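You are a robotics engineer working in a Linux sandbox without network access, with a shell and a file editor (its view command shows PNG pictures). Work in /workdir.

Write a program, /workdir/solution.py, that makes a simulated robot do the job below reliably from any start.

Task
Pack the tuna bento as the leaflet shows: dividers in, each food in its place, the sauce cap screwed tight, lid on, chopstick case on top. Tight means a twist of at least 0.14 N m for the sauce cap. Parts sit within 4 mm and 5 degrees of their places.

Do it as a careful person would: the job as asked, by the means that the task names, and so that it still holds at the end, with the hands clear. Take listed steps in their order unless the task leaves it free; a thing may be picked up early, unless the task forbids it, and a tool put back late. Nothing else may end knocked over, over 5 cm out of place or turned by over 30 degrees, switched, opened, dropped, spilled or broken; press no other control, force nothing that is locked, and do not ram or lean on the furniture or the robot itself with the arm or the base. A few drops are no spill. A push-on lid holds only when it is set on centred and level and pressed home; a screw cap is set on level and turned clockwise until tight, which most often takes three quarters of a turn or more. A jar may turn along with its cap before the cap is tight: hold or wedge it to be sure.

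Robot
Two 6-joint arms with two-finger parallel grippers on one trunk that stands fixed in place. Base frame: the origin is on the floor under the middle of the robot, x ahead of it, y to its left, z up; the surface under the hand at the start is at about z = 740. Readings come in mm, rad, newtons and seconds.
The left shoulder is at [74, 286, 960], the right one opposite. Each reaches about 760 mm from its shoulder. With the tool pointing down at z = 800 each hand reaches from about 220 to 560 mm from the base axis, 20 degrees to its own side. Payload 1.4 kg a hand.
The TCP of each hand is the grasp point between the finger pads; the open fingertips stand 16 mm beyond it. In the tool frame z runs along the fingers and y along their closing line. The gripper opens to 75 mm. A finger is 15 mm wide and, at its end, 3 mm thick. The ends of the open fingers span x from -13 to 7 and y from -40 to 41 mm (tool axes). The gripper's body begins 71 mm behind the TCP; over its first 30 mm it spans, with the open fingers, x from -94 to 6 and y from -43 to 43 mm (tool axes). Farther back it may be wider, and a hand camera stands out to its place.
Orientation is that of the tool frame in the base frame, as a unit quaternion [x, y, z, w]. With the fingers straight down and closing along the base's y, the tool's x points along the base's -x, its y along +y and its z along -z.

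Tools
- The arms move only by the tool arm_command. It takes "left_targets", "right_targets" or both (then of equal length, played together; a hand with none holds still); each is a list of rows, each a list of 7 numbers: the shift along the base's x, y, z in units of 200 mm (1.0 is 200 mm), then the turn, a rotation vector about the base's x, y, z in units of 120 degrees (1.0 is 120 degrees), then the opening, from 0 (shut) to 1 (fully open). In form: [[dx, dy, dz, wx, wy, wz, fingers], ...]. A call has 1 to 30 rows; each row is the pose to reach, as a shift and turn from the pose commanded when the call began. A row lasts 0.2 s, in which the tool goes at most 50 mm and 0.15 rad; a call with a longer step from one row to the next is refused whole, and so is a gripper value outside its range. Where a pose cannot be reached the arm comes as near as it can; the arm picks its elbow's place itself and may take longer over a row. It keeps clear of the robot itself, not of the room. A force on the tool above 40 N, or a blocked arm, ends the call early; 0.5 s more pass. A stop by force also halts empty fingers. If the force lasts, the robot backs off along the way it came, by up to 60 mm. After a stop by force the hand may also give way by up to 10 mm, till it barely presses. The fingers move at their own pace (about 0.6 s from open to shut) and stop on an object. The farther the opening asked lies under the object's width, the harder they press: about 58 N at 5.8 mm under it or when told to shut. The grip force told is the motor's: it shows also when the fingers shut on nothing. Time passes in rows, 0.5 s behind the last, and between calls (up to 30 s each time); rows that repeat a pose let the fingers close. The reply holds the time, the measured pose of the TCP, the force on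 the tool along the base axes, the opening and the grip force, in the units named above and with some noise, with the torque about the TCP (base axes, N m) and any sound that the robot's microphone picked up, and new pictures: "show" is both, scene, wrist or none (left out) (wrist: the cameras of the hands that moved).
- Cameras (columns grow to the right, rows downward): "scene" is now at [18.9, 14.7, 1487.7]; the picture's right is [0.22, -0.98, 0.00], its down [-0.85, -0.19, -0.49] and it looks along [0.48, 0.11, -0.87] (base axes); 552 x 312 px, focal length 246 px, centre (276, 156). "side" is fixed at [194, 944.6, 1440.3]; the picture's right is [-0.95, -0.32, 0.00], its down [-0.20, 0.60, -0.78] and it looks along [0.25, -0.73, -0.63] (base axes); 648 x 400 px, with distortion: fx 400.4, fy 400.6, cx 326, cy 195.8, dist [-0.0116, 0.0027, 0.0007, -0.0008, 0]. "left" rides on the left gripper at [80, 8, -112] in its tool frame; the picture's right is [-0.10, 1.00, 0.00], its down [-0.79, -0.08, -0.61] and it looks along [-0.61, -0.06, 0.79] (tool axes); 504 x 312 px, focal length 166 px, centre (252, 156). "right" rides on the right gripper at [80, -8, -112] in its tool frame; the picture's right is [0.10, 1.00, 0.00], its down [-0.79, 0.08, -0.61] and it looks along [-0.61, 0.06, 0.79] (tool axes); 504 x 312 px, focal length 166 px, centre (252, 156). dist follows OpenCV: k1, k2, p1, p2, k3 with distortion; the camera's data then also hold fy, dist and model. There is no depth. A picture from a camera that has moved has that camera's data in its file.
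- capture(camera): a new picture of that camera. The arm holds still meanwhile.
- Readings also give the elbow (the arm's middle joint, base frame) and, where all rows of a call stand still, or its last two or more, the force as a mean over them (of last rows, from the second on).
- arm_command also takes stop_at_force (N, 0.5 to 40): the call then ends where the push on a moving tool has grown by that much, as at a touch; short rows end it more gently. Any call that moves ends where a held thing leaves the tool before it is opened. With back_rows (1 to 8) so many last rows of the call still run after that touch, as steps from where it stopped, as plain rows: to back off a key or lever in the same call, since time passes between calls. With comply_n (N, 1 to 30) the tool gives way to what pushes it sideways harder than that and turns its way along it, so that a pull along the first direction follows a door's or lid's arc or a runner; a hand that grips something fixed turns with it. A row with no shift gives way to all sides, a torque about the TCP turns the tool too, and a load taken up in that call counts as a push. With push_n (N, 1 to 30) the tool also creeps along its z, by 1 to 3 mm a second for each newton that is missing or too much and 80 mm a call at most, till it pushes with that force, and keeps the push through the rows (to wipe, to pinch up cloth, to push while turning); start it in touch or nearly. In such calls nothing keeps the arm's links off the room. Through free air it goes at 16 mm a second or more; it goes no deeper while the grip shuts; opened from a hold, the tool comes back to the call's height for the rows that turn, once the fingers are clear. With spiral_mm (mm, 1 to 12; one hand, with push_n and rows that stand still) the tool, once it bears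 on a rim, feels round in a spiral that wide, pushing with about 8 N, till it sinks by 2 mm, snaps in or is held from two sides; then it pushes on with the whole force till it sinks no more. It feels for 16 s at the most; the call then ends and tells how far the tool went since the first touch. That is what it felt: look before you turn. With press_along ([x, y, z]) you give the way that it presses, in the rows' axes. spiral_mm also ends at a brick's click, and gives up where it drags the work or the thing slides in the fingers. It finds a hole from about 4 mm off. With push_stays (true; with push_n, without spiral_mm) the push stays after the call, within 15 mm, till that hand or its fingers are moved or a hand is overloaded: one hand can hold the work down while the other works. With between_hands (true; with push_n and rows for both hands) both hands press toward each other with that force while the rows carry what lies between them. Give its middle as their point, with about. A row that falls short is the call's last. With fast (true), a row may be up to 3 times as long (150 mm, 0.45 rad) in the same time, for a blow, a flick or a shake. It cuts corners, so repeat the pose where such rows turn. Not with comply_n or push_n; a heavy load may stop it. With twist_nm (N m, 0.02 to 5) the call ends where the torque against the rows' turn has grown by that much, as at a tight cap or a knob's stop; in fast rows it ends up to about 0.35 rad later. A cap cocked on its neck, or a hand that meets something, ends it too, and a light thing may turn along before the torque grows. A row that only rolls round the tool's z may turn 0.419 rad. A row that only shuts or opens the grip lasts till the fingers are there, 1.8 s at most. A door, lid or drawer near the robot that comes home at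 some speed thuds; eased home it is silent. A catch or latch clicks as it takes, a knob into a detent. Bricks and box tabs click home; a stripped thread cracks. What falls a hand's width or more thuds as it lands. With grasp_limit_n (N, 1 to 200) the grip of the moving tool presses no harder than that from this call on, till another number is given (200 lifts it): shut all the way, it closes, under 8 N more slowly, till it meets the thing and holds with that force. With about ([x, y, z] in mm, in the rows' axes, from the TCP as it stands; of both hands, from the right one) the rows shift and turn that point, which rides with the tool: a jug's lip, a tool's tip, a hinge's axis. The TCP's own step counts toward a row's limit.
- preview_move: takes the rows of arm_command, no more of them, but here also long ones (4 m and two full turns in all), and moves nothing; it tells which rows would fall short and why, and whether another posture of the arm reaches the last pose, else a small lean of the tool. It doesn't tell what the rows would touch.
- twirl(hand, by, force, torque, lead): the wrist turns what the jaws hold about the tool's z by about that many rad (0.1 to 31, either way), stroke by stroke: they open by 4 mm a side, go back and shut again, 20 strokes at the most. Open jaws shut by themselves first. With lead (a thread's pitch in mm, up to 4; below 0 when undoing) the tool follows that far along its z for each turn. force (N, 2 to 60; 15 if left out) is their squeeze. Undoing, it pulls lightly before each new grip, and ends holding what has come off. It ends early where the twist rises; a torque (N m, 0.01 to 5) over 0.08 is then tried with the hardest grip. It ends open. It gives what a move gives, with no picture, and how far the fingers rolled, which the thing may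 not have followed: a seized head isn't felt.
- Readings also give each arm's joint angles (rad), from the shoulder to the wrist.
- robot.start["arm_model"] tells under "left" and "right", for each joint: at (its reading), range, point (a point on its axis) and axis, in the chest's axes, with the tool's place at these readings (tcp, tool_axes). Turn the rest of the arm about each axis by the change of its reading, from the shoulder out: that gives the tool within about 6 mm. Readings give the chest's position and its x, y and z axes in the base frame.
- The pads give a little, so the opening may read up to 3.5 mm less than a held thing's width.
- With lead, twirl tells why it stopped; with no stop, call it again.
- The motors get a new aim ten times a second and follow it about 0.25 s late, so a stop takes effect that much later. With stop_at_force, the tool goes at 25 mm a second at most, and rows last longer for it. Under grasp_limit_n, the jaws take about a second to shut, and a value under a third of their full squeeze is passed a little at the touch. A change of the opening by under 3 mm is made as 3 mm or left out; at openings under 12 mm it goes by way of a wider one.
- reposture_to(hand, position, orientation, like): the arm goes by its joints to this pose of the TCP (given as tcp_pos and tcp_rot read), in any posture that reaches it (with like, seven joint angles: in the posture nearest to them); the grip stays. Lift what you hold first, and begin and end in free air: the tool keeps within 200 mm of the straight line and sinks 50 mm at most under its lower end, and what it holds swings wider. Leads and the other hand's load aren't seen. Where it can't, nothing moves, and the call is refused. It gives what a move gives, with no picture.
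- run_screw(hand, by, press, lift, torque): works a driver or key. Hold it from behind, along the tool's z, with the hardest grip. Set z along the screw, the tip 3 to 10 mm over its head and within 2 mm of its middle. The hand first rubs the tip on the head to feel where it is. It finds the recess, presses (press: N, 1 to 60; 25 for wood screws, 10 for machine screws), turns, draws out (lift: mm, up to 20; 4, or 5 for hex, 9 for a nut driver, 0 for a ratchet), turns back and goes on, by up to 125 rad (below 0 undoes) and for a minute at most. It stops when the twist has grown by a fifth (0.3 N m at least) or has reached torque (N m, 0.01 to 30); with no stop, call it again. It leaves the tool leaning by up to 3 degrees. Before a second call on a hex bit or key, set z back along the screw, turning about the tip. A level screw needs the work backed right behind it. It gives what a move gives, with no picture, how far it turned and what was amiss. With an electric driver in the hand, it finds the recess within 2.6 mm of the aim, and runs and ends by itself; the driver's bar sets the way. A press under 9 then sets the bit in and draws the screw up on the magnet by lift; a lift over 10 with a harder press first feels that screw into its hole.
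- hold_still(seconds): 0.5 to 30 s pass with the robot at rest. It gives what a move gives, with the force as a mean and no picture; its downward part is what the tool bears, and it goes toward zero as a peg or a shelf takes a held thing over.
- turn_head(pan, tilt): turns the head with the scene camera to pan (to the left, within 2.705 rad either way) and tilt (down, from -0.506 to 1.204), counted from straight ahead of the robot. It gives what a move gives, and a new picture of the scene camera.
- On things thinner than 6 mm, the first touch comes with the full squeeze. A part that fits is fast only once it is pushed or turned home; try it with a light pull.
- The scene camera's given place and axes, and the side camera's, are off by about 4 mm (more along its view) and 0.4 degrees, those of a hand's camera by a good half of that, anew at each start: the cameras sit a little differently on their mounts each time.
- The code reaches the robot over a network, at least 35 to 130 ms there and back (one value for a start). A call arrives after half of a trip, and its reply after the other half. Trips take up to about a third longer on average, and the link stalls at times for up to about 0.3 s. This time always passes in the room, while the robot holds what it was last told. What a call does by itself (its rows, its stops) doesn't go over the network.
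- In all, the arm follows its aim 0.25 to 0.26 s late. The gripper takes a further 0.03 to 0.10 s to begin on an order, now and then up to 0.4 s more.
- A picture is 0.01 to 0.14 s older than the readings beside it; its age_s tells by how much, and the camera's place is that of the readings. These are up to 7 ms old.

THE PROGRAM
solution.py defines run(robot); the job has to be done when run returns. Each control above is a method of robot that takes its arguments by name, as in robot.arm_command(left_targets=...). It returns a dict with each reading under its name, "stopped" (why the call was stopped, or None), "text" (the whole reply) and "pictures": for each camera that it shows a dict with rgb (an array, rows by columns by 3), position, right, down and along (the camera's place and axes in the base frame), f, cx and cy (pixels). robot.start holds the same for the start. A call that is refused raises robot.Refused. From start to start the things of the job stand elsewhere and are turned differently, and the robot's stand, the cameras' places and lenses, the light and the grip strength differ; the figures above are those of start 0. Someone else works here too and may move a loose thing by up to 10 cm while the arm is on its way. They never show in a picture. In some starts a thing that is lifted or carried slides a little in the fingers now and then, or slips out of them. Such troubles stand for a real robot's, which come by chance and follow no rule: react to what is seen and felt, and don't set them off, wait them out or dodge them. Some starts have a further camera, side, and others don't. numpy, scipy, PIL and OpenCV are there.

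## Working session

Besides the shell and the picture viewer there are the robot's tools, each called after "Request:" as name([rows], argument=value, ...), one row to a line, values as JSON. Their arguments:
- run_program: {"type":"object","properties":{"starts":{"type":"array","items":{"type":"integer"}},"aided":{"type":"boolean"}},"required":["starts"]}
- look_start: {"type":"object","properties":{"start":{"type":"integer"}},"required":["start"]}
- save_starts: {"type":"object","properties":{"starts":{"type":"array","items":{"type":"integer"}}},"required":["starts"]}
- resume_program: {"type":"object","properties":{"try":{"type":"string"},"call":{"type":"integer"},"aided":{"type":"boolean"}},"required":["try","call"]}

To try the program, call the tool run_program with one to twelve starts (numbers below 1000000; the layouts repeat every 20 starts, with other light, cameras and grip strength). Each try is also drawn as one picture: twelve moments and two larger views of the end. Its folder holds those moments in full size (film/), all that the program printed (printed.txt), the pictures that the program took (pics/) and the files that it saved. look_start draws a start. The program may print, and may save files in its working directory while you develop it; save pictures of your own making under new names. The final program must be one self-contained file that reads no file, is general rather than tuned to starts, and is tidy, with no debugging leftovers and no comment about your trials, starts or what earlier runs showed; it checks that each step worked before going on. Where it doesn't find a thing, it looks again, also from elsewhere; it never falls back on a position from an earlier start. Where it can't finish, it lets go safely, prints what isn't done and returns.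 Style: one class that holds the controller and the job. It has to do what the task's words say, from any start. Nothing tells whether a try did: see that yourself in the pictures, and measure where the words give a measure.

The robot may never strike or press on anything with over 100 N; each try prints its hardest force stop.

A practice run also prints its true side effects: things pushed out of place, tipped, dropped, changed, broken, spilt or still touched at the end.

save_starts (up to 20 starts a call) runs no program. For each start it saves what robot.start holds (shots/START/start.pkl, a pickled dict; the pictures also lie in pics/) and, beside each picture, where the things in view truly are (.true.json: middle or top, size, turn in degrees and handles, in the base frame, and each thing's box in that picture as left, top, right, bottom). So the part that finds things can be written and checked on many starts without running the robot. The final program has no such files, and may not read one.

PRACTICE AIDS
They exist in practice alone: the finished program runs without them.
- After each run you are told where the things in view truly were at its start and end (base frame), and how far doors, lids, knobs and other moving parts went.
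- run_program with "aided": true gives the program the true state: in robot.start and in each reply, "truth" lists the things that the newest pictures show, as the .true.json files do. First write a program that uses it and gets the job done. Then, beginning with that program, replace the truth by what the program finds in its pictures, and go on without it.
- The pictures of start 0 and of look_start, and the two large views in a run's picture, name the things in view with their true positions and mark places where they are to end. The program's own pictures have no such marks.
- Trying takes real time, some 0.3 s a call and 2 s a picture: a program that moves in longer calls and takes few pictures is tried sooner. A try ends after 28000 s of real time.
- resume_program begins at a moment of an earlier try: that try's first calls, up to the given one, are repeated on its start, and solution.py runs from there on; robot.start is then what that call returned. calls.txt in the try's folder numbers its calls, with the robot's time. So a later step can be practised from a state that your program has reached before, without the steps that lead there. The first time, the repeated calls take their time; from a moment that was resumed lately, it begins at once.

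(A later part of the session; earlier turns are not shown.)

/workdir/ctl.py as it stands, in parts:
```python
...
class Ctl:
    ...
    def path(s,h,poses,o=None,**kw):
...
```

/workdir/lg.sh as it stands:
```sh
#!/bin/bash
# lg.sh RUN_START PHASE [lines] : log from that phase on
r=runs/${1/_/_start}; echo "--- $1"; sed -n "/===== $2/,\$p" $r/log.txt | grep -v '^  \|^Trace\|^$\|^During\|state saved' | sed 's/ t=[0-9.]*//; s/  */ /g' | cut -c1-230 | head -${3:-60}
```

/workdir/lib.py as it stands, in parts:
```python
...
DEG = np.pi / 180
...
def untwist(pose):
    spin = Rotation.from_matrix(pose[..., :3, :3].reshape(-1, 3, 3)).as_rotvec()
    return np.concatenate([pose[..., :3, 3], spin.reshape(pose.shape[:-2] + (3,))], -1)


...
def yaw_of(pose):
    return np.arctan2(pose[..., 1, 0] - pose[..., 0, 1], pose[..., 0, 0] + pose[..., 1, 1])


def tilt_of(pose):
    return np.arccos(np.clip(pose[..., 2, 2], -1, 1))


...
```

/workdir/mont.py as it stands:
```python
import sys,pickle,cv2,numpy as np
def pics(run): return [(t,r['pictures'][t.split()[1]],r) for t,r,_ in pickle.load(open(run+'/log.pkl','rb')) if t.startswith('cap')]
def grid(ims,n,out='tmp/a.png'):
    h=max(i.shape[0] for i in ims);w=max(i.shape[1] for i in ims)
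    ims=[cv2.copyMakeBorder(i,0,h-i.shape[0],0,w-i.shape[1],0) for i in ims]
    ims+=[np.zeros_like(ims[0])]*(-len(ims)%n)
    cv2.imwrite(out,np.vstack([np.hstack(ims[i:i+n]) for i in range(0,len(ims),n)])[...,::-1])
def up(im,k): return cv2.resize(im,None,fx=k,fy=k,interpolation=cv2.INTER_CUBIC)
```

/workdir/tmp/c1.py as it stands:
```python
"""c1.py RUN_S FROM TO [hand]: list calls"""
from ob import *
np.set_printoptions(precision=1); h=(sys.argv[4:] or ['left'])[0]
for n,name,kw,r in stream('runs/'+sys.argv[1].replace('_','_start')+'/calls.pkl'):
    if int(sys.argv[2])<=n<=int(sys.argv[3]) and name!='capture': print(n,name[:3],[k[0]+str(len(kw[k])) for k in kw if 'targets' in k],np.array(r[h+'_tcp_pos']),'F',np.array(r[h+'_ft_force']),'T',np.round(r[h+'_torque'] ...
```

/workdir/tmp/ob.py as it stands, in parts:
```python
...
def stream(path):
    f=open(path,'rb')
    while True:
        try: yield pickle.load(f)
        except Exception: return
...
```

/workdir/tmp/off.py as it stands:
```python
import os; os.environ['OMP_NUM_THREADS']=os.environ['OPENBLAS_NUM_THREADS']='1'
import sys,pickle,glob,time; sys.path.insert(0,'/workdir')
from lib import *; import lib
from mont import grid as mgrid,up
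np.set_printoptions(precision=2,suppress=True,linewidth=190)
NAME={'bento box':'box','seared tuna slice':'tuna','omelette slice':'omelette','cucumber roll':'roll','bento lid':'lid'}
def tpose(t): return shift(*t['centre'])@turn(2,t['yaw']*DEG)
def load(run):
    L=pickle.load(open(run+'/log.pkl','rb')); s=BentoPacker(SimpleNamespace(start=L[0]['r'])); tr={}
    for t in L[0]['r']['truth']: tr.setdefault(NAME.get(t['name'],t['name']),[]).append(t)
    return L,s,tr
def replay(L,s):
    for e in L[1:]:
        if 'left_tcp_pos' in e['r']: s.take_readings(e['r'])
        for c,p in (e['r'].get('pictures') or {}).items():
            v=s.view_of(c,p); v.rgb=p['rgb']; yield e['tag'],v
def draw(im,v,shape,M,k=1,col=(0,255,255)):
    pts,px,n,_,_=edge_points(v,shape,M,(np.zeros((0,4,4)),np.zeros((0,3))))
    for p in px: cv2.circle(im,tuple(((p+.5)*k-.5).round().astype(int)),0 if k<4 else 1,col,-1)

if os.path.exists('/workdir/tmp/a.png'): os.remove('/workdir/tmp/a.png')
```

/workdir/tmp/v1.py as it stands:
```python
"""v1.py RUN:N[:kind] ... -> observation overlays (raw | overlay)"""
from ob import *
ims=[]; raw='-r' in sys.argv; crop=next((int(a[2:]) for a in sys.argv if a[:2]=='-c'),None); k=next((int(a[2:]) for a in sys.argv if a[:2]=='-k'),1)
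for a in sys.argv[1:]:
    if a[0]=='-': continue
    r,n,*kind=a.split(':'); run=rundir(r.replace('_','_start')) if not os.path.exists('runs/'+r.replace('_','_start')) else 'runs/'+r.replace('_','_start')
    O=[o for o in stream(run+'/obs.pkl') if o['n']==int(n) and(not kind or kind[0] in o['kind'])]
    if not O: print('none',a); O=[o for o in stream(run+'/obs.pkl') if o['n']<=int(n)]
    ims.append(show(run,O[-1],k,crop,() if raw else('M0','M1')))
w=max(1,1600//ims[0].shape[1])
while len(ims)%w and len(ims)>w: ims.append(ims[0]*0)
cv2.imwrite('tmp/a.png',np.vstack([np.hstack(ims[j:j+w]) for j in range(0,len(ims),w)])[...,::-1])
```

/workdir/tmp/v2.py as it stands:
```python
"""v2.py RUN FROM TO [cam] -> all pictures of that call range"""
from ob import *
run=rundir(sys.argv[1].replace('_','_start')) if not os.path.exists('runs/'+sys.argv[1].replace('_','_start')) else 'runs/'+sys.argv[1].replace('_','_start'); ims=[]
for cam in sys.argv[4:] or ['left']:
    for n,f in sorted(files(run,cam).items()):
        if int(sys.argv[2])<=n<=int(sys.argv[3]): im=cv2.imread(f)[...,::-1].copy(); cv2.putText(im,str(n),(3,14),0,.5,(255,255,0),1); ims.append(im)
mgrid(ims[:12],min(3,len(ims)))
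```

View /workdir/tmp/a.png

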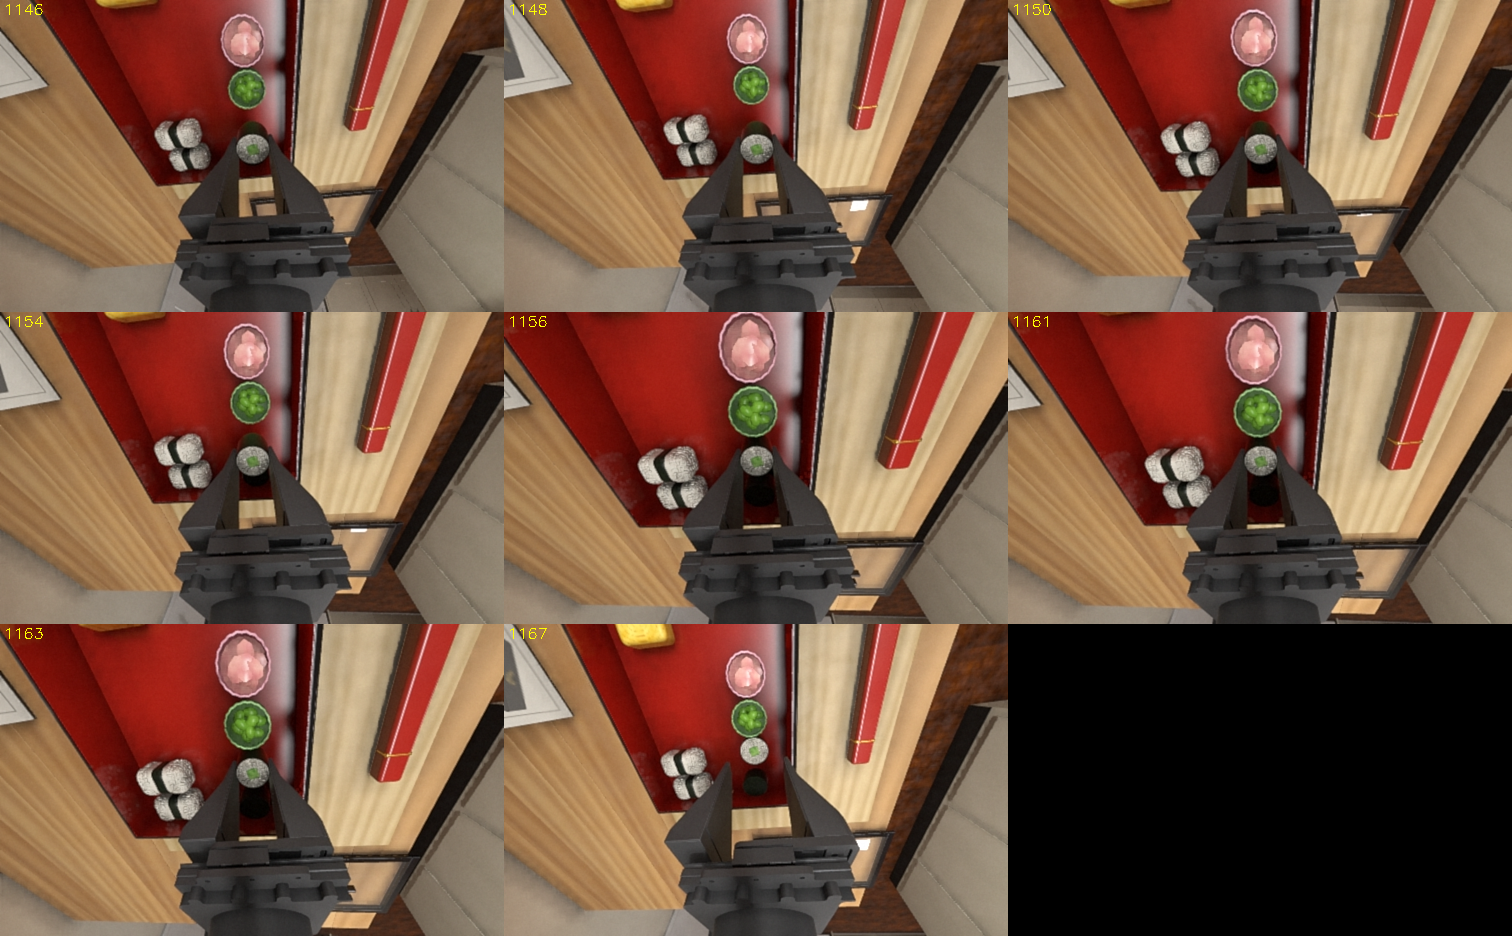

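```bash
cd /workdir; python tmp/v1.py -k1 029_0:1148:box 029_0:1156:box 029_0:1163:box 029_0:1148:roll 029_0:1163:roll 029_0:1167:roll; python - <<'E'
import sys; sys.path.insert(0,'tmp')
from ob import *
np.set_printoptions(precision=1,suppress=True,linewidth=170)
U=np.array([1,1,1,57.3,57.3,57.3])
for o in stream('runs/029_start0/obs.pkl'):
    if 1132<=o['n']<=1167: print(o['n'],o['kind'],o['held'],'ok %.2f'%o['ok'],np.round(o['stats'],2),untwist(inv(o['M0'])@o['M1'])*U,'sd',np.sqrt(np.diag(o['cov']))*U,(o['cam']@o['M1'])[:3,3])
E
```

```text
1132 box None ok 0.46 [0.8 0.6] [ 1.4  0.2  0.7  0.1 -0.2  0.1] sd [1.1 1.4 1.1 0.3 0.2 0.2] [503.1 290.3 775.8]
1132 roll box ok 0.59 [0.4 0.9] [ 3.7  1.7 -0.2  0.1  0.1  0. ] sd [1.6 1.5 0.8 0.6 0.6 0.1] [464.2 350.5 768.6]
1134 box None ok 0.51 [0.7 0.8] [ 2.1 -1.8  0.1 -0.1 -0.4  0. ] sd [1.1 1.4 1.1 0.3 0.2 0.2] [503.2 290.3 775.9]
1134 roll box ok 0.61 [0.4 0.8] [ 0.6 -0.9  0.1  0.   0.1  0. ] sd [0.6 0.4 0.7 0.6 0.6 0.1] [463.5 350.3 768.8]
1134 ginger cup box ok 0.64 [0.8 0.8] [ 0.1 -0.2  0.2  0.   0.1  0. ] sd [0.3 0.4 0.7 0.5 0.5 0.1] [458.8 275.  770.1]
1134 bean cup box ok 0.68 [1.  0.9] [-0.3 -0.4  0.4 -0.   0.2 -0. ] sd [0.3 0.2 0.6 0.5 0.5 0.1] [462.  313.1 771. ]
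1134 roll box ok 0.53 [-0.9  0.8] [ 2.1  1.4 -0.1  0.1 -0.   0.1] sd [0.6 0.8 0.7 0.6 0.5 0.1] [469.1 395.6 768.9]
1136 roll box ok 0.59 [0.6 0.8] [-0.2 -0.9 -0.2 -0.2  0.1  0. ] sd [0.8 1.1 1.  0.6 0.6 0.2] [463.7 350.3 768.8]
1138 roll box ok 0.58 [0.6 0.8] [-0.4 -0.1  0.3 -0.   0.   0. ] sd [0.7 1.  1.  0.6 0.6 0.2] [463.7 350.3 768.9]
1143 roll box ok 0.57 [0.6 0.8] [-0.5  0.1  0.3  0.   0.1  0. ] sd [0.8 0.9 0.9 0.6 0.6 0.2] [463.7 350.4 768.9]
1146 roll left ok 0.53 [0.1 0.8] [-1.4 -0.5 -0.1 -1.1  3.8 -0. ] sd [1.6 0.5 1.4 1.4 3.4 0.1] [462.5 351.6 819.8]
1148 roll left ok 0.57 [0.2 0.7] [-0.4  0.  -0.3 -0.2  1.2  0. ] sd [1.2 0.2 1.4 1.1 2.8 0.1] [461.2 356.4 828.2]
1148 box None ok 0.60 [0.8 0.8] [ 1.5 -1.7 -0.2 -0.2 -0.3  0.2] sd [1.2 1.4 1.1 0.3 0.2 0.2] [503.2 290.4 775.9]
1148 ginger cup box ok 0.68 [0.8 0.9] [-0.  -0.5  0.3  0.1 -0.   0. ] sd [0.3 0.4 0.7 0.5 0.5 0.1] [458.7 275.1 770.2]
1148 bean cup box ok 0.72 [1.  0.9] [ 0.1 -0.4  0.1 -0.1  0.1  0. ] sd [0.3 0.3 0.6 0.5 0.5 0.1] [461.9 313.2 771.1]
1150 box None ok 0.56 [0.8 0.7] [ 0.5 -0.4 -0.3 -0.  -0.1  0.1] sd [0.8 1.1 0.9 0.2 0.2 0.2] [503.2 290.4 775.8]
1150 roll left ok 0.54 [0.1 0.7] [-0.4  0.  -0.4 -0.2  0.7  0. ] sd [0.8 0.2 1.3 1.  1.8 0.1] [463.2 356.1 805.1]
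1154 box None ok 0.63 [0.8 0.8] [ 0.6 -0.5  0.1 -0.1 -0.1  0.1] sd [0.8 1.  0.8 0.2 0.2 0.2] [503.2 290.5 775.8]
1154 roll left ok 0.57 [0.1 0.7] [-0.4  0.1 -0.4 -0.1  0.5  0. ] sd [0.7 0.2 1.3 0.9 1.5 0.1] [463.2 356.  805.6]
1156 box None ok 0.55 [0.8 0.7] [0.3 0.5 0.2 0.1 0.1 0.1] sd [0.7 1.  0.9 0.2 0.2 0.2] [503.2 290.5 775.9]
1156 roll left ok 0.53 [0.1 0.8] [-0.9  0.2 -1.3  0.1  0.6 -0. ] sd [0.7 0.2 1.3 0.8 1.3 0.1] [465.4 357.3 769.7]
1161 roll left ok 0.56 [0.1 0.8] [-0.7  0.2 -1.1  0.2  0.5 -0. ] sd [0.6 0.1 1.2 0.8 1.1 0.1] [465.8 356.6 771.6]
1163 box None ok 0.55 [0.8 0.7] [ 0.6 -0.2  0.2  0.   0.   0.2] sd [0.8 1.1 0.9 0.3 0.2 0.2] [503.2 290.5 775.9]
1163 roll left ok 0.61 [0.1 0.8] [-0.5  0.1 -0.8  0.1  0.5 -0. ] sd [0.6 0.1 1.2 0.8 1.1 0.1] [464.1 355.9 771.6]
1167 box None ok 0.57 [0.8 0.8] [ 1.4 -1.3  0.1 -0.1 -0.3 -0. ] sd [1.  1.3 1.  0.3 0.2 0.2] [503.2 290.6 776. ]
1167 roll box ok 0.54 [0.3 0.9] [ 5.7  0.8 -0.3  0.1  0.2  0. ] sd [1.5 1.5 0.7 0.6 0.6 0.1] [461.7 349.3 769. ]
```

View /workdir/tmp/a.png

```text
The path /workdir/tmp/a.png does not exist. Please provide a valid path.
```

```bash
cd /workdir; ls -la tmp/a.png; python tmp/v1.py -k3 -c45 029_0:1146:roll 029_0:1148:roll 029_0:1156:roll 029_0:1163:roll 029_0:1167:roll; ls -la tmp/a.png; cat tmp/off.py | head -40
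```

```text
-rw-r--r-- 1 agent agent 484567 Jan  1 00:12 tmp/a.png
import os; os.environ['OMP_NUM_THREADS']=os.environ['OPENBLAS_NUM_THREADS']='1'
import sys,pickle,glob,time; sys.path.insert(0,'/workdir')
from lib import *; import lib
from mont import grid as mgrid,up
np.set_printoptions(precision=2,suppress=True,linewidth=190)
NAME={'bento box':'box','seared tuna slice':'tuna','omelette slice':'omelette','cucumber roll':'roll','bento lid':'lid'}
def tpose(t): return shift(*t['centre'])@turn(2,t['yaw']*DEG)
def load(run):
    L=pickle.load(open(run+'/log.pkl','rb')); s=BentoPacker(SimpleNamespace(start=L[0]['r'])); tr={}
    for t in L[0]['r']['truth']: tr.setdefault(NAME.get(t['name'],t['name']),[]).append(t)
    return L,s,tr
def replay(L,s):
    for e in L[1:]:
        if 'left_tcp_pos' in e['r']: s.take_readings(e['r'])
        for c,p in (e['r'].get('pictures') or {}).items():
            v=s.view_of(c,p); v.rgb=p['rgb']; yield e['tag'],v
def draw(im,v,shape,M,k=1,col=(0,255,255)):
    pts,px,n,_,_=edge_points(v,shape,M,(np.zeros((0,4,4)),np.zeros((0,3))))
    for p in px: cv2.circle(im,tuple(((p+.5)*k-.5).round().astype(int)),0 if k<4 else 1,col,-1)

if os.path.exists('/workdir/tmp/a.png'): os.remove('/workdir/tmp/a.png')ls: cannot access 'tmp/a.png': No such file or directory
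```

View /workdir/tmp/a.png

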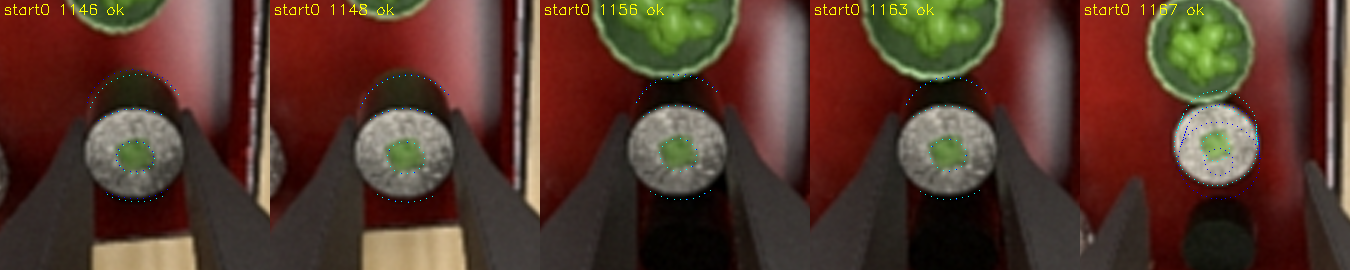

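```bash
cd /workdir; ls runs/029_start0 runs/029_start0/film; ls runs/029_start0/pics | sed -n 1,12p; cat runs/029_start0/printed.txt | tail -5; python - <<'E'
import sys; sys.path.insert(0,'tmp')
from ob import *
np.set_printoptions(precision=1,suppress=True,linewidth=170)
U=np.array([1,1,1,57.3,57.3,57.3]); last=None
for o in stream('runs/029_start0/obs.pkl'):
    if o['kind']=='box' and o['n']>140:
        P=o['cam']@o['M1']; v=np.r_[P[:3,3],yaw_of(P)/DEG,tilt_of(P)/DEG]
        if last is None or abs(v-last).max()>0.8: print(o['n'],'ok %.2f'%o['ok'],v); last=v
E
```

```text
runs/029_start0:
box.stamp
box.state
calls.pkl
calls.txt
cups.stamp
cups.state
fan.stamp
fan.state
film
film.png
log.txt
obs.pkl
omelette.stamp
omelette.state
pics
printed.txt
rice.stamp
rice.state
solution.py
survey.stamp
survey.state

runs/029_start0/film:
00_0s.png
01_61s.png
02_114s.png
03_210s.png
04_331s.png
05_459s.png
06_709s.png
07_929s.png
08_1146s.png
09_1414s.png
10_1652s.png
11_1971s.png
000_left.json
000_left.png
000_right.json
000_right.png
000_scene.json
000_scene.png
000_side.json
000_side.png
006_scene.json
006_scene.png
010_left.json
010_left.png
[1395] t=1971 done cups RuntimeError: placing a roll did not succeed real 1902 cpu 124
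143 ok 0.61 [505.9 289.3 777.5  87.4   0. ]
145 ok 0.63 [504.7 289.4 777.7  87.4   0.2]
218 ok 0.34 [505.5 289.6 777.6  88.1   0.3]
574 ok 0.40 [505.  290.8 777.3  87.9   0.7]
598 ok 0.40 [505.2 290.7 778.9  87.4   0.4]
791 ok 0.56 [504.9 290.3 778.   87.4   0.1]
959 ok 0.46 [502.7 289.5 777.5  86.    0.7]
968 ok 0.61 [502.7 289.3 776.8  86.2   1.8]
993 ok 0.61 [502.8 289.3 776.   86.4   1.9]
1077 ok 0.50 [503.1 289.3 774.9  86.6   2.5]
1114 ok 0.46 [503.  290.2 775.9  86.5   1.7]
1388 ok 0.57 [503.5 291.  776.4  86.7   1.3]
```

```bash
cd /workdir; python tmp/c1.py 029_0 935 975 | cut -c1-100; python tmp/c1.py 029_0 740 784 | cut -c1-100
```

```text
936 arm ['l4'] [465.4 385.8 798. ] F [0.2 0.3 3.5] T [-0.22, 0.09, 0.0] w 27.8 q6 -1.50
937 arm ['l3'] [466.1 386.9 800.2] F [-1.9 -0.6  5.9] T [-0.6, 0.27, 0.04] w 27.8 q6 -1.49
938 arm ['l3'] [466.3 387.6 801.6] F [-0.9 -1.4  6. ] T [-0.63, 0.35, 0.12] w 27.8 q6 -1.49
939 arm ['l3'] [465.9 388.8 801.9] F [-2.4 -0.8  8.5] T [-1.04, 0.39, 0.14] w 27.8 q6 -1.49
940 arm ['l3'] [465.2 389.4 801.6] F [-5.8 -0.5  7.5] T [-0.85, 0.26, 0.01] w 27.8 q6 -1.48
941 arm ['l3'] [464.5 389.6 799.8] F [-5.2 -0.3  9. ] T [-0.8, 0.3, 0.0] w 27.8 q6 -1.48
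943 arm ['l5'] [464.7 389.6 799.8] F [-5.6 -0.1  6.8] T [-0.75, 0.22, -0.12] w 27.8 q6 -1.48
944 arm ['l3'] [468.6 390.7 801.9] F [-2.6 -0.8  4.6] T [-0.44, 0.1, -0.08] w 34.9 q6 -1.47
945 arm ['l7'] [467.6 390.6 855. ] F [-1.4 -0.2 -3.5] T [0.09, -0.1, -0.03] w 34.7 q6 -1.47
947 arm ['l10'] [463.  397.4 839. ] F [ 0.7 -1.  -2.9] T [0.04, -0.05, 0.09] w 51.8 q6 -1.71
949 arm ['l6'] [464.3 399.6 806.3] F [ 0.2 -1.6  2. ] T [-0.01, 0.03, 0.09] w 51.8 q6 -1.72
951 arm ['l5'] [464.3 399.4 784.7] F [ 1.1 -0.2  2.2] T [-0.04, 0.06, 0.01] w 51.8 q6 -1.72
953 arm ['l3'] [462.8 399.2 782.4] F [ 0.1 -0.4  3. ] T [-0.06, 0.01, -0.02] w 27.7 q6 -1.72
954 arm ['l7'] [461.4 397.6 833.8] F [ 0.   0.  -3.6] T [0.05, -0.07, 0.06] w 27.7 q6 -1.72
956 arm ['l13'] [462.  392.1 842.4] F [-6.9  0.3 -0.5] T [0.02, -0.07, -0.03] w 27.7 q6 -1.43
958 arm ['l5'] [462.3 394.5 816.9] F [-1.4  0.9  2.9] T [-0.08, 0.05, -0.06] w 27.7 q6 -1.42
960 arm ['l3'] [463.2 397.8 821.1] F [ 7.1  0.3 -2.4] T [0.04, -0.04, 0.04] w 27.7 q6 -1.47
961 arm ['l3'] [460.7 398.2 821.7] F [ 4.5  0.8 -2.4] T [-0.05, -0.04, 0.08] w 27.7 q6 -1.48
962 arm ['l3'] [463.1 398.9 822. ] F [ 6.5 -0.2 -1.8] T [-0.03, 0.02, 0.05] w 27.7 q6 -1.48
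963 arm ['l3'] [463.2 397.8 821.4] F [ 4.7  0.6 -1.7] T [0.09, 0.03, 0.08] w 27.7 q6 -1.48
964 arm ['l3'] [463.8 398.4 823.5] F [ 6.5  0.4 -1.3] T [-0.1, 0.06, 0.1] w 27.7 q6 -1.48
966 arm ['l3'] [461.7 397.7 822.3] F [ 4.  -0.7 -2.9] T [0.06, -0.05, 0.07] w 27.7 q6 -1.49
967 arm ['l3'] [462.  398.9 822.8] F [ 5.3 -0.5 -1.8] T [-0.08, -0.06, 0.06] w 27.7 q6 -1.50
969 arm ['l7'] [460.9 396.8 784.5] F [ 0.1 -0.9  2.9] T [0.06, 0.05, -0.06] w 27.7 q6 -1.50
971 arm ['l5'] [464.6 393.8 793. ] F [-1.1  0.9  2.9] T [-0.11, 0.08, -0.05] w 27.7 q6 -1.39
972 arm ['l3'] [460.4 395.6 785.6] F [-5.8  0.5  1.5] T [-0.12, 0.0, -0.04] w 27.7 q6 -1.36
973 arm ['l3'] [461.9 395.6 788.9] F [-6.9  0.8 -0.2] T [-0.12, -0.07, -0.04] w 27.7 q6 -1.36
974 arm ['l3'] [463.5 395.6 789.5] F [-4.7  0.4  1.3] T [-0.06, 0.09, -0.02] w 27.7 q6 -1.35
975 arm ['l3'] [463.9 395.7 789.6] F [-3.4 -1.2  1. ] T [-0.14, 0.1, 0.09] w 27.7 q6 -1.36
740 arm ['l3'] [463.  393.4 829. ] F [-0.2 -0.4  3.3] T [-0.09, 0.09, 0.05] w 26.9 q6 -1.30
741 arm ['l3'] [463.1 393.3 829. ] F [ 0.9 -0.8  3.8] T [-0.08, 0.07, 0.04] w 26.9 q6 -1.30
742 arm ['l3'] [463.  393.7 829. ] F [-1.1 -1.1  3.8] T [-0.06, 0.06, 0.05] w 26.9 q6 -1.30
743 arm ['l3'] [463.  393.7 828.9] F [-0.7 -1.1  3.9] T [-0.07, 0.02, 0.07] w 26.9 q6 -1.30
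744 arm ['l3'] [463.1 393.8 828.9] F [-1.6 -1.3  4.1] T [-0.09, 0.05, 0.04] w 26.9 q6 -1.30
746 arm ['l3'] [463.2 394.2 828.9] F [-1.9 -0.7  3.2] T [-0.08, 0.06, 0.05] w 26.9 q6 -1.30
747 arm ['l3'] [463.2 393.8 828.7] F [ 1.3 -1.2  3.7] T [-0.07, 0.08, 0.1] w 26.9 q6 -1.30
748 arm ['l3'] [463.3 393.8 828.7] F [-1.8 -0.4  4.1] T [-0.03, 0.09, 0.08] w 26.9 q6 -1.30
749 arm ['l3'] [463.3 393.8 828.7] F [-1.4 -0.9  3.3] T [-0.08, 0.04, 0.06] w 26.9 q6 -1.30
750 arm ['l3'] [463.4 393.8 828.7] F [-0.7 -0.6  3. ] T [-0.04, 0.04, 0.05] w 26.9 q6 -1.30
751 arm ['l3'] [463.3 393.8 828.6] F [-2.9 -0.6  2. ] T [-0.06, 0.12, -0.05] w 26.9 q6 -1.30
753 arm ['l3'] [463.3 394.2 828.6] F [-1.3 -1.2  3.1] T [-0.07, 0.12, -0.04] w 26.9 q6 -1.30
754 arm ['l3'] [464.  393.3 828.5] F [-6.9  0.8  1.1] T [0.09, 0.1, -0.02] w 26.9 q6 -1.29
755 arm ['l3'] [467.4 393.6 828.6] F [-7.8  0.8  1. ] T [-0.06, 0.08, 0.08] w 26.9 q6 -1.30
756 arm ['l3'] [466.6 393.7 828.8] F [-5.1  1.3  0.3] T [-0.04, -0.07, 0.1] w 26.9 q6 -1.30
758 arm ['l7'] [462.6 391.7 791.2] F [-0.7 -1.4  3. ] T [0.05, -0.01, 0.07] w 24.6 q6 -1.30
760 arm ['l3'] [462.7 392.2 792.3] F [ 2.8 -4.2 -2.2] T [0.08, -0.01, 0.0] w 24.8 q6 -1.30
761 arm ['l3'] [463.  392.4 792.4] F [ 3.3 -3.7 -3.7] T [0.04, 0.0, 0.05] w 24.8 q6 -1.30
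762 arm ['l3'] [463.8 392.7 793.8] F [ 7.2 -4.3 -3. ] T [0.02, 0.06, 0.03] w 24.8 q6 -1.30
763 arm ['l3'] [463.9 392.9 794. ] F [ 6.8 -3.9 -4.2] T [0.01, 0.02, 0.09] w 24.8 q6 -1.30
764 arm ['l3'] [463.8 393.  794.1] F [ 5.6 -4.1 -4.1] T [-0.01, 0.09, -0.04] w 24.8 q6 -1.29
765 arm ['l3'] [464.1 393.1 794.2] F [ 6.  -4.  -3.8] T [0.0, 0.03, 0.01] w 24.8 q6 -1.29
767 arm ['l3'] [463.9 393.2 794.5] F [ 4.9 -5.3 -3.9] T [0.02, 0.04, 0.05] w 24.8 q6 -1.29
768 arm ['l3'] [463.8 393.2 794.6] F [ 4.2 -4.7 -3.5] T [0.0, -0.09, 0.07] w 24.8 q6 -1.29
769 arm ['l3'] [463.9 393.3 794.6] F [ 5.4 -4.7 -3.8] T [0.05, -0.04, 0.07] w 24.8 q6 -1.30
770 arm ['l3'] [464.  393.3 794.7] F [ 4.5 -4.3 -3.3] T [0.04, 0.01, 0.09] w 24.8 q6 -1.30
771 arm ['l3'] [464.  393.4 794.8] F [ 4.4 -4.2 -3.4] T [0.04, -0.09, 0.08] w 24.8 q6 -1.30
772 arm ['l3'] [464.1 393.4 794.9] F [ 4.8 -5.  -3.8] T [-0.01, -0.03, 0.08] w 24.8 q6 -1.30
774 arm ['l3'] [464.  393.4 795. ] F [ 6.1 -3.  -3.1] T [-0.12, 0.1, -0.05] w 24.8 q6 -1.29
775 arm ['l3'] [464.1 393.5 795.1] F [ 2.5 -4.3 -3.6] T [0.01, -0.03, 0.04] w 24.8 q6 -1.30
776 arm ['l3'] [464.4 393.6 795.2] F [ 4.3 -5.2 -3.2] T [0.01, -0.07, 0.11] w 24.8 q6 -1.30
777 arm ['l3'] [464.5 393.6 795.3] F [ 4.2 -4.1 -2.9] T [0.01, -0.04, 0.04] w 24.8 q6 -1.30
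778 arm ['l3'] [464.5 393.7 795.3] F [ 4.6 -4.7 -2.4] T [0.04, -0.05, 0.08] w 24.8 q6 -1.30
779 arm ['l3'] [464.5 393.7 795.4] F [ 4.7 -4.3 -3.2] T [0.0, 0.01, 0.1] w 24.8 q6 -1.30
781 arm ['l4'] [463.5 393.6 790.5] F [-7.2 -1.4  3.8] T [-0.08, -0.02, 0.0] w 25.1 q6 -1.30
782 arm ['l3'] [463.7 392.6 790.9] F [-0.3  0.8 -0.2] T [-0.03, -0.03, 0.06] w 45.1 q6 -1.30
783 arm ['l7'] [460.4 391.3 843.3] F [ 0.  -0.1 -3.1] T [0.05, -0.09, -0.01] w 45.1 q6 -1.30
```

View /workdir/runs/029_start0/film/11_1971s.png

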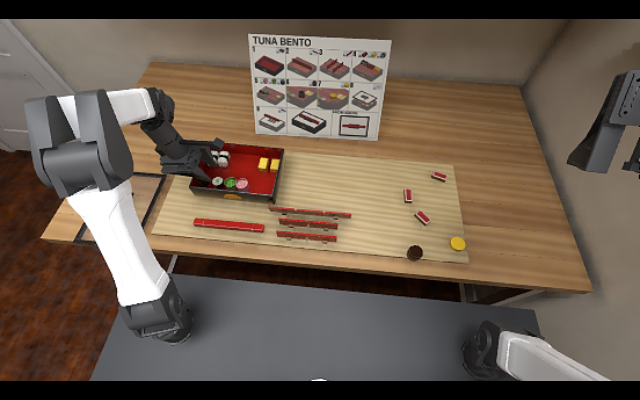

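```bash
cd /workdir; ./lg.sh 029_5 box 400 | grep -v ' see ' | cut -c1-190 | head -40;  ./lg.sh 029_6 box 400 | grep -v ' see ' | cut -c1-190 | head -40
```

```text
--- 029_5
[58] ===== box
[62] look for rice ball [ 681.6 -307.1 761.2] 30 from 58 ok 1.14 1.12 0.36 tilt 16
[66] look for ginger cup [ 436.8 -384.6 759.8] 30 from 62 ok 1.20 1.10 1.10 tilt 27
[71] look for roll [ 639.9 -379.5 758. ] 30 from 66 ok 1.28 1.25 0.42 tilt 29
[75] look for pot [ 321.4 -221.1 754.4] 30 from 71 ok 1.05 1.01 0.88 tilt 19
[75] PICK lid left [483.5 441.1 759.3] tilt 0 tool tilt 2 askew 0 open 53/33 cost 0.0/0.0 -> [416.8 610.4 751. ] yaw -0 tilt 0
[83] grasp miss [-0.1 -1. 0.8 0. -0.6 0.1] width 35.2 force 29.9
[96] PICK case left [435.7 258.4 757.6] tilt 0 tool tilt 0 askew 0 open 42/22 cost 0.6/0.7 -> [355.7 295.6 759. ] yaw 90 tilt 0
[103] grasp miss [-0. 1.1 0.5 -0.1 -0.3 0.2] width 21.6 force 22.6
[112] PICK box left [633.9 56.3 774.6] tilt 3 tool tilt 35 askew 0 open 25/5 cost 0.7/1.2 -> [475.9 355.2 777.5] yaw -90 tilt 0
[130] grasp miss [-2.4 2.6 0.7 -0.8 -0.8 0.4] width 4.8 force 60.6
[141] ===== fan
[143] ===== rice
[143] PICK rice ball right [ 607. -161.3 764.3] tilt 0 tool tilt 25 askew 0 open 51/31 cost 1.2/3.2 -> [ 361.3 -123.4 764.5] yaw 130 tilt 0
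[156] grasp miss [-0.5 -0. -0.1 0. -0.8 -0.3] width 29.8 force 4.5
[166] PICK rice ball left [ 362.8 -126. 764.5] tilt 0 tool tilt 8 askew 0 open 68/48 cost 1.0/1.9 -> [435.6 254.5 774.4] yaw -90 tilt 0
[179] grasp miss [-1.1 -0.8 1.2 -0. -0.5 0.1] width 46.4 force 3.2
[203] OFF rice ball [-1.6 4.6 -0.1] yaw 0.1 tilt 0.1 true [-1. 4. 0.] yaw 0 tilt 0
[203] PICK rice ball left [431.8 251.5 774.3] tilt 0 tool tilt 0 askew 0 open 56/48 cost 2.4/2.9 -> [436.4 253.2 774.4] yaw -90 tilt 0
[214] grasp miss [ 0.9 1.2 -1.7 -0.1 0.2 0.2] width 46.2 force 4.6
[240] OFF rice ball [-1.6 5.3 -0. ] yaw 0.1 tilt 0.1 true [-3. 5. 0.] yaw 0 tilt 0
[240] PICK rice ball left [431.5 251.2 774.3] tilt 0 tool tilt 9 askew 9 open 56/48 cost 2.0/4.6 -> [ 361.3 -123.4 764.5] yaw 20 tilt 0
[251] grasp miss [ 0.9 -1.2 -2.2 0.3 -0.1 -0. ] width 48.8 force 3.4
[262] PICK rice ball left [494.8 178.9 764.5] tilt 0 tool tilt 0 askew 0 open 68/48 cost 0.2/1.1 -> [436.7 252.8 774.3] yaw 90 tilt 0
[270] grasp miss [-0.1 0.5 -0.7 -0.2 0.2 0.2] width 43.2 force 19.9
[303] SITS rice ball [-0.5 2.1 -0.1] yaw 0.6 tilt 0.1 true [-3. 2. 0.] yaw 0 tilt 0
[303] PICK rice ball right [ 683.6 -305.9 760.5] tilt 15 tool tilt 30 askew 23 open 39/31 cost 5.3/7.8 -> [ 361.3 -123.4 766.6] yaw 150 tilt 5
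placing a rice ball: the right hand was stopped on its way
[321] setback 1
[322] PICK rice ball right [ 683.4 -305.1 760.7] tilt 18 tool tilt 33 askew 31 open 40/31 cost 5.5/8.1 -> [ 361.3 -123.4 766.5] yaw 150 tilt 5
placing a rice ball: the fingers do not get round the rice ball
[346] setback 2
[352] look for rice ball [ 683.9 -305.3 760.4] 30 from 347 ok 0.91 0.74 0.41 tilt 13
[352] PICK rice ball right [ 686.8 -298.2 760.1] tilt 13 tool tilt 31 askew 10 open 51/31 cost 4.4/7.6 -> [ 361.3 -123.4 769. ] yaw 150 tilt 11
placing a rice ball: the right hand was stopped on its way
[376] setback 3
RuntimeError: the right hand was stopped on its way
KeyError: 'too many setbacks'
--- 029_6
[57] ===== box
[62] look for rice ball [ 660.7 -306.6 759.5] 30 from 57 ok 1.19 1.16 0.71 tilt 14
[69] look for rice ball [692.8 32.8 754.6] 30 from 62 ok 1.38 1.19 1.19 tilt 0
[74] look for roll [ 296.7 -263.9 755.6] 30 from 69 ok 1.15 1.15 1.11 tilt 90
[74] PICK lid left [623.9 503.3 759.9] tilt 0 tool tilt 30 askew 0 open 53/33 cost 0.7/0.7 -> [416.7 717.7 751. ] yaw 87 tilt 0
box: the fingers do not get round the lid
[107] setback 1
[114] look for lid [634.7 510.6 768.2] 140 from 108 ok 2.08 0.00 tilt 0
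[114] PICK lid left [621.4 503.6 761.8] tilt 0 tool tilt 29 askew 0 open 53/33 cost 0.7/0.7 -> [416.7 717.7 751. ] yaw 87 tilt 0
[139] grasp miss [ 0.5 0.4 1.6 -0.7 1.2 -0.3] width 35.0 force 28.7
[154] PICK case left [510. 317.3 758.9] tilt 0 tool tilt 0 askew 0 open 42/22 cost 0.2/1.8 -> [337.1 376.7 759. ] yaw 102 tilt 0
box: the case is not where it was
[156] setback 2
[162] look for case [510. 317.3 758.9] 140 from 156 ok 1.17 0.00 tilt 0
[162] PICK case left [543.2 274.3 759.4] tilt 0 tool tilt 8 askew 8 open 36/22 cost 1.9/3.6 -> [337.1 376.7 759. ] yaw 102 tilt 0
box: the fingers do not get round the case
[177] setback 3
RuntimeError: the fingers do not get round the case
KeyError: 'too many setbacks'
```

```bash
cd /workdir; python tmp/c1.py 029_5 180 203 | cut -c1-100;  python tmp/c1.py 029_5 303 376 right | cut -c1-100 | awk 'NR<=12 || NR%3==0'; grep -n "^\[3[0-7][0-9]\]" runs/029_start5/log.txt | grep -v "PICK\|setback" | cut -c1-260; python tmp/v2.py 029_5 303 350 right
```

```text
181 arm ['l30'] [388.4 113.3 844.3] F [ 7.5 -4.2 -1. ] T [0.07, 0.01, -0.02] w 46.4 q6 -0.05
182 arm ['l30'] [434.4 249.4 841.2] F [-6.5 -0.3 -1.1] T [0.05, -0.06, -0.06] w 46.4 q6 1.55
183 arm ['l3'] [433.5 249.2 841.2] F [-5.7  0.6 -0.2] T [0.07, -0.06, -0.08] w 46.4 q6 1.55
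185 arm ['l5'] [435.5 246.7 816.5] F [-1.   1.   2.3] T [-0.02, 0.08, -0.01] w 46.4 q6 1.58
187 arm ['l3'] [436.4 246.9 816.7] F [ 5.1  0.4 -3.5] T [0.0, 0.03, -0.1] w 46.4 q6 1.59
188 arm ['l3'] [437.4 245.8 819.1] F [ 4.1  1.7 -2.1] T [0.06, 0.02, -0.04] w 46.4 q6 1.59
189 arm ['l3'] [438.8 248.  821.3] F [ 4.8 -0.2 -2.5] T [-0.06, 0.01, 0.04] w 46.4 q6 1.59
190 arm ['l3'] [438.4 246.7 822.2] F [ 5.  -0.4 -2.5] T [0.05, 0.05, 0.07] w 46.4 q6 1.58
192 arm ['l8'] [437.4 247.4 784.4] F [1.2 1.4 2.4] T [-0.05, 0.09, -0.06] w 46.4 q6 1.60
194 arm ['l3'] [433.8 244.7 785.6] F [ 3.1  1.2 -2.3] T [0.08, -0.1, -0.05] w 46.4 q6 1.60
195 arm ['l3'] [436.6 243.8 789.3] F [ 4.8  0.3 -1.3] T [0.04, 0.02, -0.1] w 46.4 q6 1.60
196 arm ['l3'] [437.  245.7 788.7] F [ 3.6  0.4 -2.2] T [-0.05, 0.06, -0.04] w 46.4 q6 1.60
198 arm ['l3'] [438.5 245.8 790.4] F [ 5.  -1.1 -2. ] T [0.06, 0.1, 0.07] w 46.4 q6 1.60
200 arm ['l4'] [434.8 245.2 782.8] F [-5.  -1.   0.9] T [0.04, 0.06, 0.04] w 46.4 q6 1.59
201 arm ['l3'] [436.9 244.8 783.1] F [ 0.4 -0.4 -0.1] T [-0.03, -0.05, -0.03] w 54.4 q6 1.59
202 arm ['l7'] [436.  245.2 837.4] F [ 0.3  0.3 -2.1] T [-0.04, -0.07, -0.06] w 54.4 q6 1.59
304 arm ['l19'] [ 277.  -333.1 1214. ] F [-0.9  0.4  0.1] T [-0.01, -0.02, -0.01] w 74.8 q6 -0.01
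305 arm ['r21'] [ 662.  -315.3  808.6] F [-11.7   0.3   0.2] T [-0.1, 0.07, 0.05] w 38.8 q6 0.48
307 arm ['r4'] [ 666.7 -308.6  793.3] F [-12.6   1.1   0.3] T [-0.06, -0.06, -0.07] w 38.8 q6 0.45
309 arm ['r3'] [ 668.9 -308.3  796.6] F [-8.   0.   0.7] T [-0.04, -0.01, -0.05] w 38.8 q6 0.44
310 arm ['r3'] [ 667.9 -307.3  799. ] F [-11.9  -1.    0.1] T [-0.13, -0.04, 0.01] w 38.8 q6 0.45
311 arm ['r3'] [ 673.1 -311.1  805.1] F [-12.6   2.    1.4] T [-0.04, -0.02, -0.08] w 38.8 q6 0.44
312 arm ['r3'] [ 664.  -313.   791.8] F [ 6.2 -0.8  0.5] T [0.03, 0.04, 0.08] w 38.8 q6 0.44
313 arm ['r3'] [ 665.6 -311.8  796.5] F [-10.4   0.    0.1] T [-0.09, -0.07, 0.02] w 38.8 q6 0.45
314 arm ['r3'] [ 665.7 -311.2  796.8] F [-5.6  0.9 -0.1] T [-0.02, -0.05, -0.11] w 38.8 q6 0.44
316 arm ['r3'] [ 667.2 -313.1  798.6] F [-8.8  0.8 -0.9] T [0.06, -0.04, 0.01] w 38.8 q6 0.43
317 arm ['r3'] [ 673.  -311.9  810.5] F [-0.4  0.3  1. ] T [-0.11, -0.06, 0.01] w 38.8 q6 0.44
318 arm ['r3'] [ 669.3 -313.4  803.6] F [1.3 0.5 1.7] T [0.03, 0.06, 0.09] w 38.8 q6 0.44
323 arm ['r7'] [ 661.9 -326.1  814.7] F [-0.8  0.9  2.4] T [-0.1, 0.09, 0.0] w 38.8 q6 0.51
328 arm ['r3'] [ 671.7 -314.   802. ] F [-4.2  0.3  1.1] T [-0.05, -0.04, -0.08] w 38.8 q6 0.53
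331 arm ['r3'] [ 667.9 -313.2  795.3] F [-1.2 -0.1  1. ] T [-0.11, 0.07, 0.01] w 38.8 q6 0.53
335 arm ['r3'] [ 667.1 -314.5  795. ] F [-3.6  0.3  0.1] T [0.07, -0.05, -0.02] w 38.8 q6 0.52
340 arm ['r3'] [ 677.  -304.5  772.4] F [-4.4 -1.2  5.8] T [-0.07, 0.16, -0.09] w 38.6 q6 0.54
343 arm ['r3'] [ 680.4 -300.9  767.7] F [-0.7 -0.5  3.4] T [-0.08, 0.08, -0.11] w 38.8 q6 0.54
347 arm ['r7'] [ 672.8 -324.4  830. ] F [ 7.6 -0.6 -2.2] T [-0.07, -0.08, -0.06] w 38.8 q6 0.50
351 arm ['r4'] [ 626.4 -295.3  816.7] F [-6.2 -1.6  0.7] T [0.11, -0.03, -0.04] w 74.8 q6 -1.65
357 arm ['r3'] [ 681.1 -296.1  818.2] F [-4.4 -0.2  2.1] T [0.03, -0.07, 0.0] w 49.8 q6 0.43
360 arm ['r3'] [ 685.4 -295.6  833.3] F [-2.7 -0.9  1.6] T [0.03, -0.07, 0.09] w 49.8 q6 0.43
364 arm ['r4'] [ 678.9 -292.1  810.5] F [-0.2 -0.6 -3. ] T [-0.11, 0.07, 0.02] w 49.8 q6 0.43
367 arm ['r3'] [ 678.5 -294.3  808.5] F [-0.7 -0.1  0.2] T [0.08, -0.02, -0.03] w 49.8 q6 0.42
371 arm ['r3'] [ 670.4 -296.1  793.7] F [ 1.9 -1.2  0.2] T [0.09, 0.06, -0.06] w 49.8 q6 0.42
374 arm ['r3'] [ 677.8 -295.4  812.4] F [ 1.6 -0.1  0.5] T [0.02, 0.07, 0.1] w 49.8 q6 0.42
110:[303] t=571 SITS rice ball [-0.5  2.1 -0.1] yaw 0.6 tilt 0.1 true [-3.  2.  0.] yaw 0 tilt 0
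117:[352] t=642  see rice ball  FAILED 0.78 0.86
118:[352] t=642  look for rice ball [ 683.9 -305.3  760.4] 30 from 347 ok 0.91 0.74 0.41 tilt 13
120:[363] t=662  see rice ball  FAILED -0.60 0.46
121:[363] t=662  see rice ball  FAILED -0.61 0.50
```

```bash
cd /workdir; python - <<'E'
import sys; sys.path.insert(0,'tmp')
from ob import *
np.set_printoptions(precision=2,suppress=True,linewidth=170)
for n,name,kw,r in stream('runs/029_start5/calls.pkl'):
    if 305<=n<=321 and name!='capture':
        a=r['right_joint angles']; print(n,np.array([a[0],a[1],a[3],a[4],-(a[5]-np.pi/2),-a[6]]),r['stopped'])
E
python tmp/c1.py 029_6 80 107 | cut -c1-100;  python tmp/c1.py 029_6 162 177 | cut -c1-100; python tmp/v2.py 029_6 150 177
```

```text
305 [-0.08  1.23  0.63  0.78  0.07 -0.48] None
307 [-0.07  1.3   0.55  0.79  0.1  -0.45] None
309 [-0.07  1.31  0.53  0.8   0.11 -0.44] None
310 [-0.07  1.31  0.51  0.82  0.11 -0.45] None
311 [-0.08  1.32  0.47  0.83  0.12 -0.44] None
312 [-0.08  1.31  0.53  0.82  0.11 -0.44] None
313 [-0.08  1.32  0.5   0.83  0.12 -0.45] None
314 [-0.08  1.32  0.5   0.83  0.13 -0.44] None
316 [-0.08  1.32  0.49  0.84  0.12 -0.43] None
317 [-0.08  1.32  0.45  0.85  0.13 -0.44] None
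318 [-0.08  1.32  0.47  0.84  0.11 -0.44] None
320 [-0.08  1.32  0.48  0.83  0.11 -0.45] None
80 arm ['l3'] [599.6 517.9 778.6] F [-5.9 -2.1  0. ] T [-0.13, 0.07, -0.02] w 53.0 q6 0.20
81 arm ['l3'] [605.9 520.9 786.4] F [2.  0.8 0.5] T [-0.06, -0.05, 0.02] w 53.0 q6 0.19
82 arm ['l3'] [607.3 520.3 787.6] F [ 5.6  1.8 -1.5] T [0.07, -0.05, 0.06] w 53.0 q6 0.19
83 arm ['l3'] [608.  520.2 787.6] F [ 7.1  1.9 -1. ] T [0.04, -0.08, 0.08] w 53.0 q6 0.19
84 arm ['l3'] [606.2 520.6 785.4] F [ 8.   3.7 -2.4] T [-0.07, -0.11, 0.07] w 53.0 q6 0.19
85 arm ['l3'] [612.5 523.6 809. ] F [ 7.9  1.5 -1.5] T [0.0, 0.0, -0.08] w 53.0 q6 0.19
87 arm ['l3'] [611.9 517.4 802.9] F [6.2 2.2 0. ] T [0.0, 0.09, -0.03] w 53.0 q6 0.20
88 arm ['l3'] [613.4 515.1 798.6] F [ 4.7  3.5 -1.7] T [0.04, 0.08, -0.01] w 53.0 q6 0.20
89 arm ['l3'] [612.5 517.3 798.5] F [ 5.2  1.9 -2.2] T [-0.07, 0.03, -0.09] w 53.0 q6 0.20
90 arm ['l3'] [617.  519.4 806.6] F [ 5.8  3.1 -2. ] T [-0.04, 0.06, -0.09] w 53.0 q6 0.20
91 arm ['l3'] [614.4 516.9 804.2] F [-5.7 -1.5 -1.6] T [0.1, -0.02, -0.05] w 53.0 q6 0.20
92 arm ['l3'] [609.3 516.6 801.6] F [-13.   -4.    0.4] T [-0.05, -0.1, 0.01] w 53.0 q6 0.19
94 arm ['l3'] [606.5 512.1 784.5] F [-7.8 -2.6  0.5] T [0.01, 0.01, 0.08] w 53.0 q6 0.19
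95 arm ['l3'] [611.6 517.1 786.4] F [-0.1 -0.2 -0.9] T [-0.06, 0.01, 0.04] w 53.0 q6 0.19
96 arm ['l3'] [612.5 517.1 795.1] F [ 8.4  3.4 -1.1] T [-0.11, 0.0, -0.01] w 53.0 q6 0.19
97 arm ['l3'] [609.7 516.6 793.6] F [ 1.1  1.9 -3.1] T [-0.07, 0.0, -0.01] w 53.0 q6 0.19
99 arm ['l5'] [612.4 514.9 793.6] F [-11.7  -4.8   0.8] T [-0.01, 0.0, 0.1] w 53.0 q6 0.19
101 arm ['l3'] [626.2 522.4 789.2] F [-2.5 -0.9  1.4] T [-0.04, 0.04, -0.11] w 53.0 q6 0.19
102 arm ['l3'] [625.6 523.4 789.1] F [-2.6  0.3  2. ] T [-0.12, 0.05, 0.03] w 53.0 q6 0.19
103 arm ['l3'] [623.9 521.6 785.3] F [-3.8 -1.8  2.2] T [0.01, 0.01, 0.04] w 53.0 q6 0.19
104 arm ['l3'] [618.3 520.9 781. ] F [-2.   0.5  0.9] T [-0.03, -0.1, -0.01] w 53.0 q6 0.19
105 arm ['l3'] [616.4 520.  775.6] F [-1.   0.4  2.8] T [-0.01, 0.05, -0.08] w 53.0 q6 0.19
106 arm ['l3'] [619.6 521.3 776.4] F [-1.7 -0.5  1.4] T [-0.08, 0.03, 0.03] w 53.0 q6 0.19
163 arm ['l23'] [526.  293.8 817.1] F [ 3.1  0.6 -0.2] T [-0.02, 0.1, 0.07] w 36.0 q6 -0.04
165 arm ['l7'] [534.2 293.2 807.1] F [-10.2   0.2   0.5] T [-0.01, -0.06, -0.04] w 36.0 q6 -0.02
167 arm ['l3'] [534.2 290.4 794.6] F [-8.6  1.2  0.7] T [-0.05, 0.07, -0.07] w 36.0 q6 -0.02
169 arm ['l5'] [527.1 290.2 775.5] F [-7.4  3.   4.5] T [-0.21, 0.05, -0.01] w 35.8 q6 -0.02
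171 arm ['l3'] [527.2 290.5 773.8] F [-5.1  3.6  5.1] T [-0.22, 0.09, -0.04] w 35.8 q6 -0.02
172 arm ['l3'] [527.6 290.4 773.5] F [-5.7  2.9  6.6] T [-0.25, -0.02, -0.04] w 35.8 q6 -0.02
173 arm ['l3'] [527.3 290.2 773.5] F [-3.4  3.7  6.6] T [-0.25, -0.09, -0.08] w 35.8 q6 -0.02
174 arm ['l3'] [527.5 290.1 773.5] F [-5.5  4.1  6.7] T [-0.21, -0.14, -0.07] w 35.7 q6 -0.02
175 arm ['l3'] [527.7 290.1 773.5] F [-5.9  3.4  6.8] T [-0.29, -0.15, -0.1] w 35.7 q6 -0.02
176 arm ['l3'] [527.9 290.  773.5] F [-6.   4.6  6.8] T [-0.29, -0.11, -0.1] w 35.7 q6 -0.02
```

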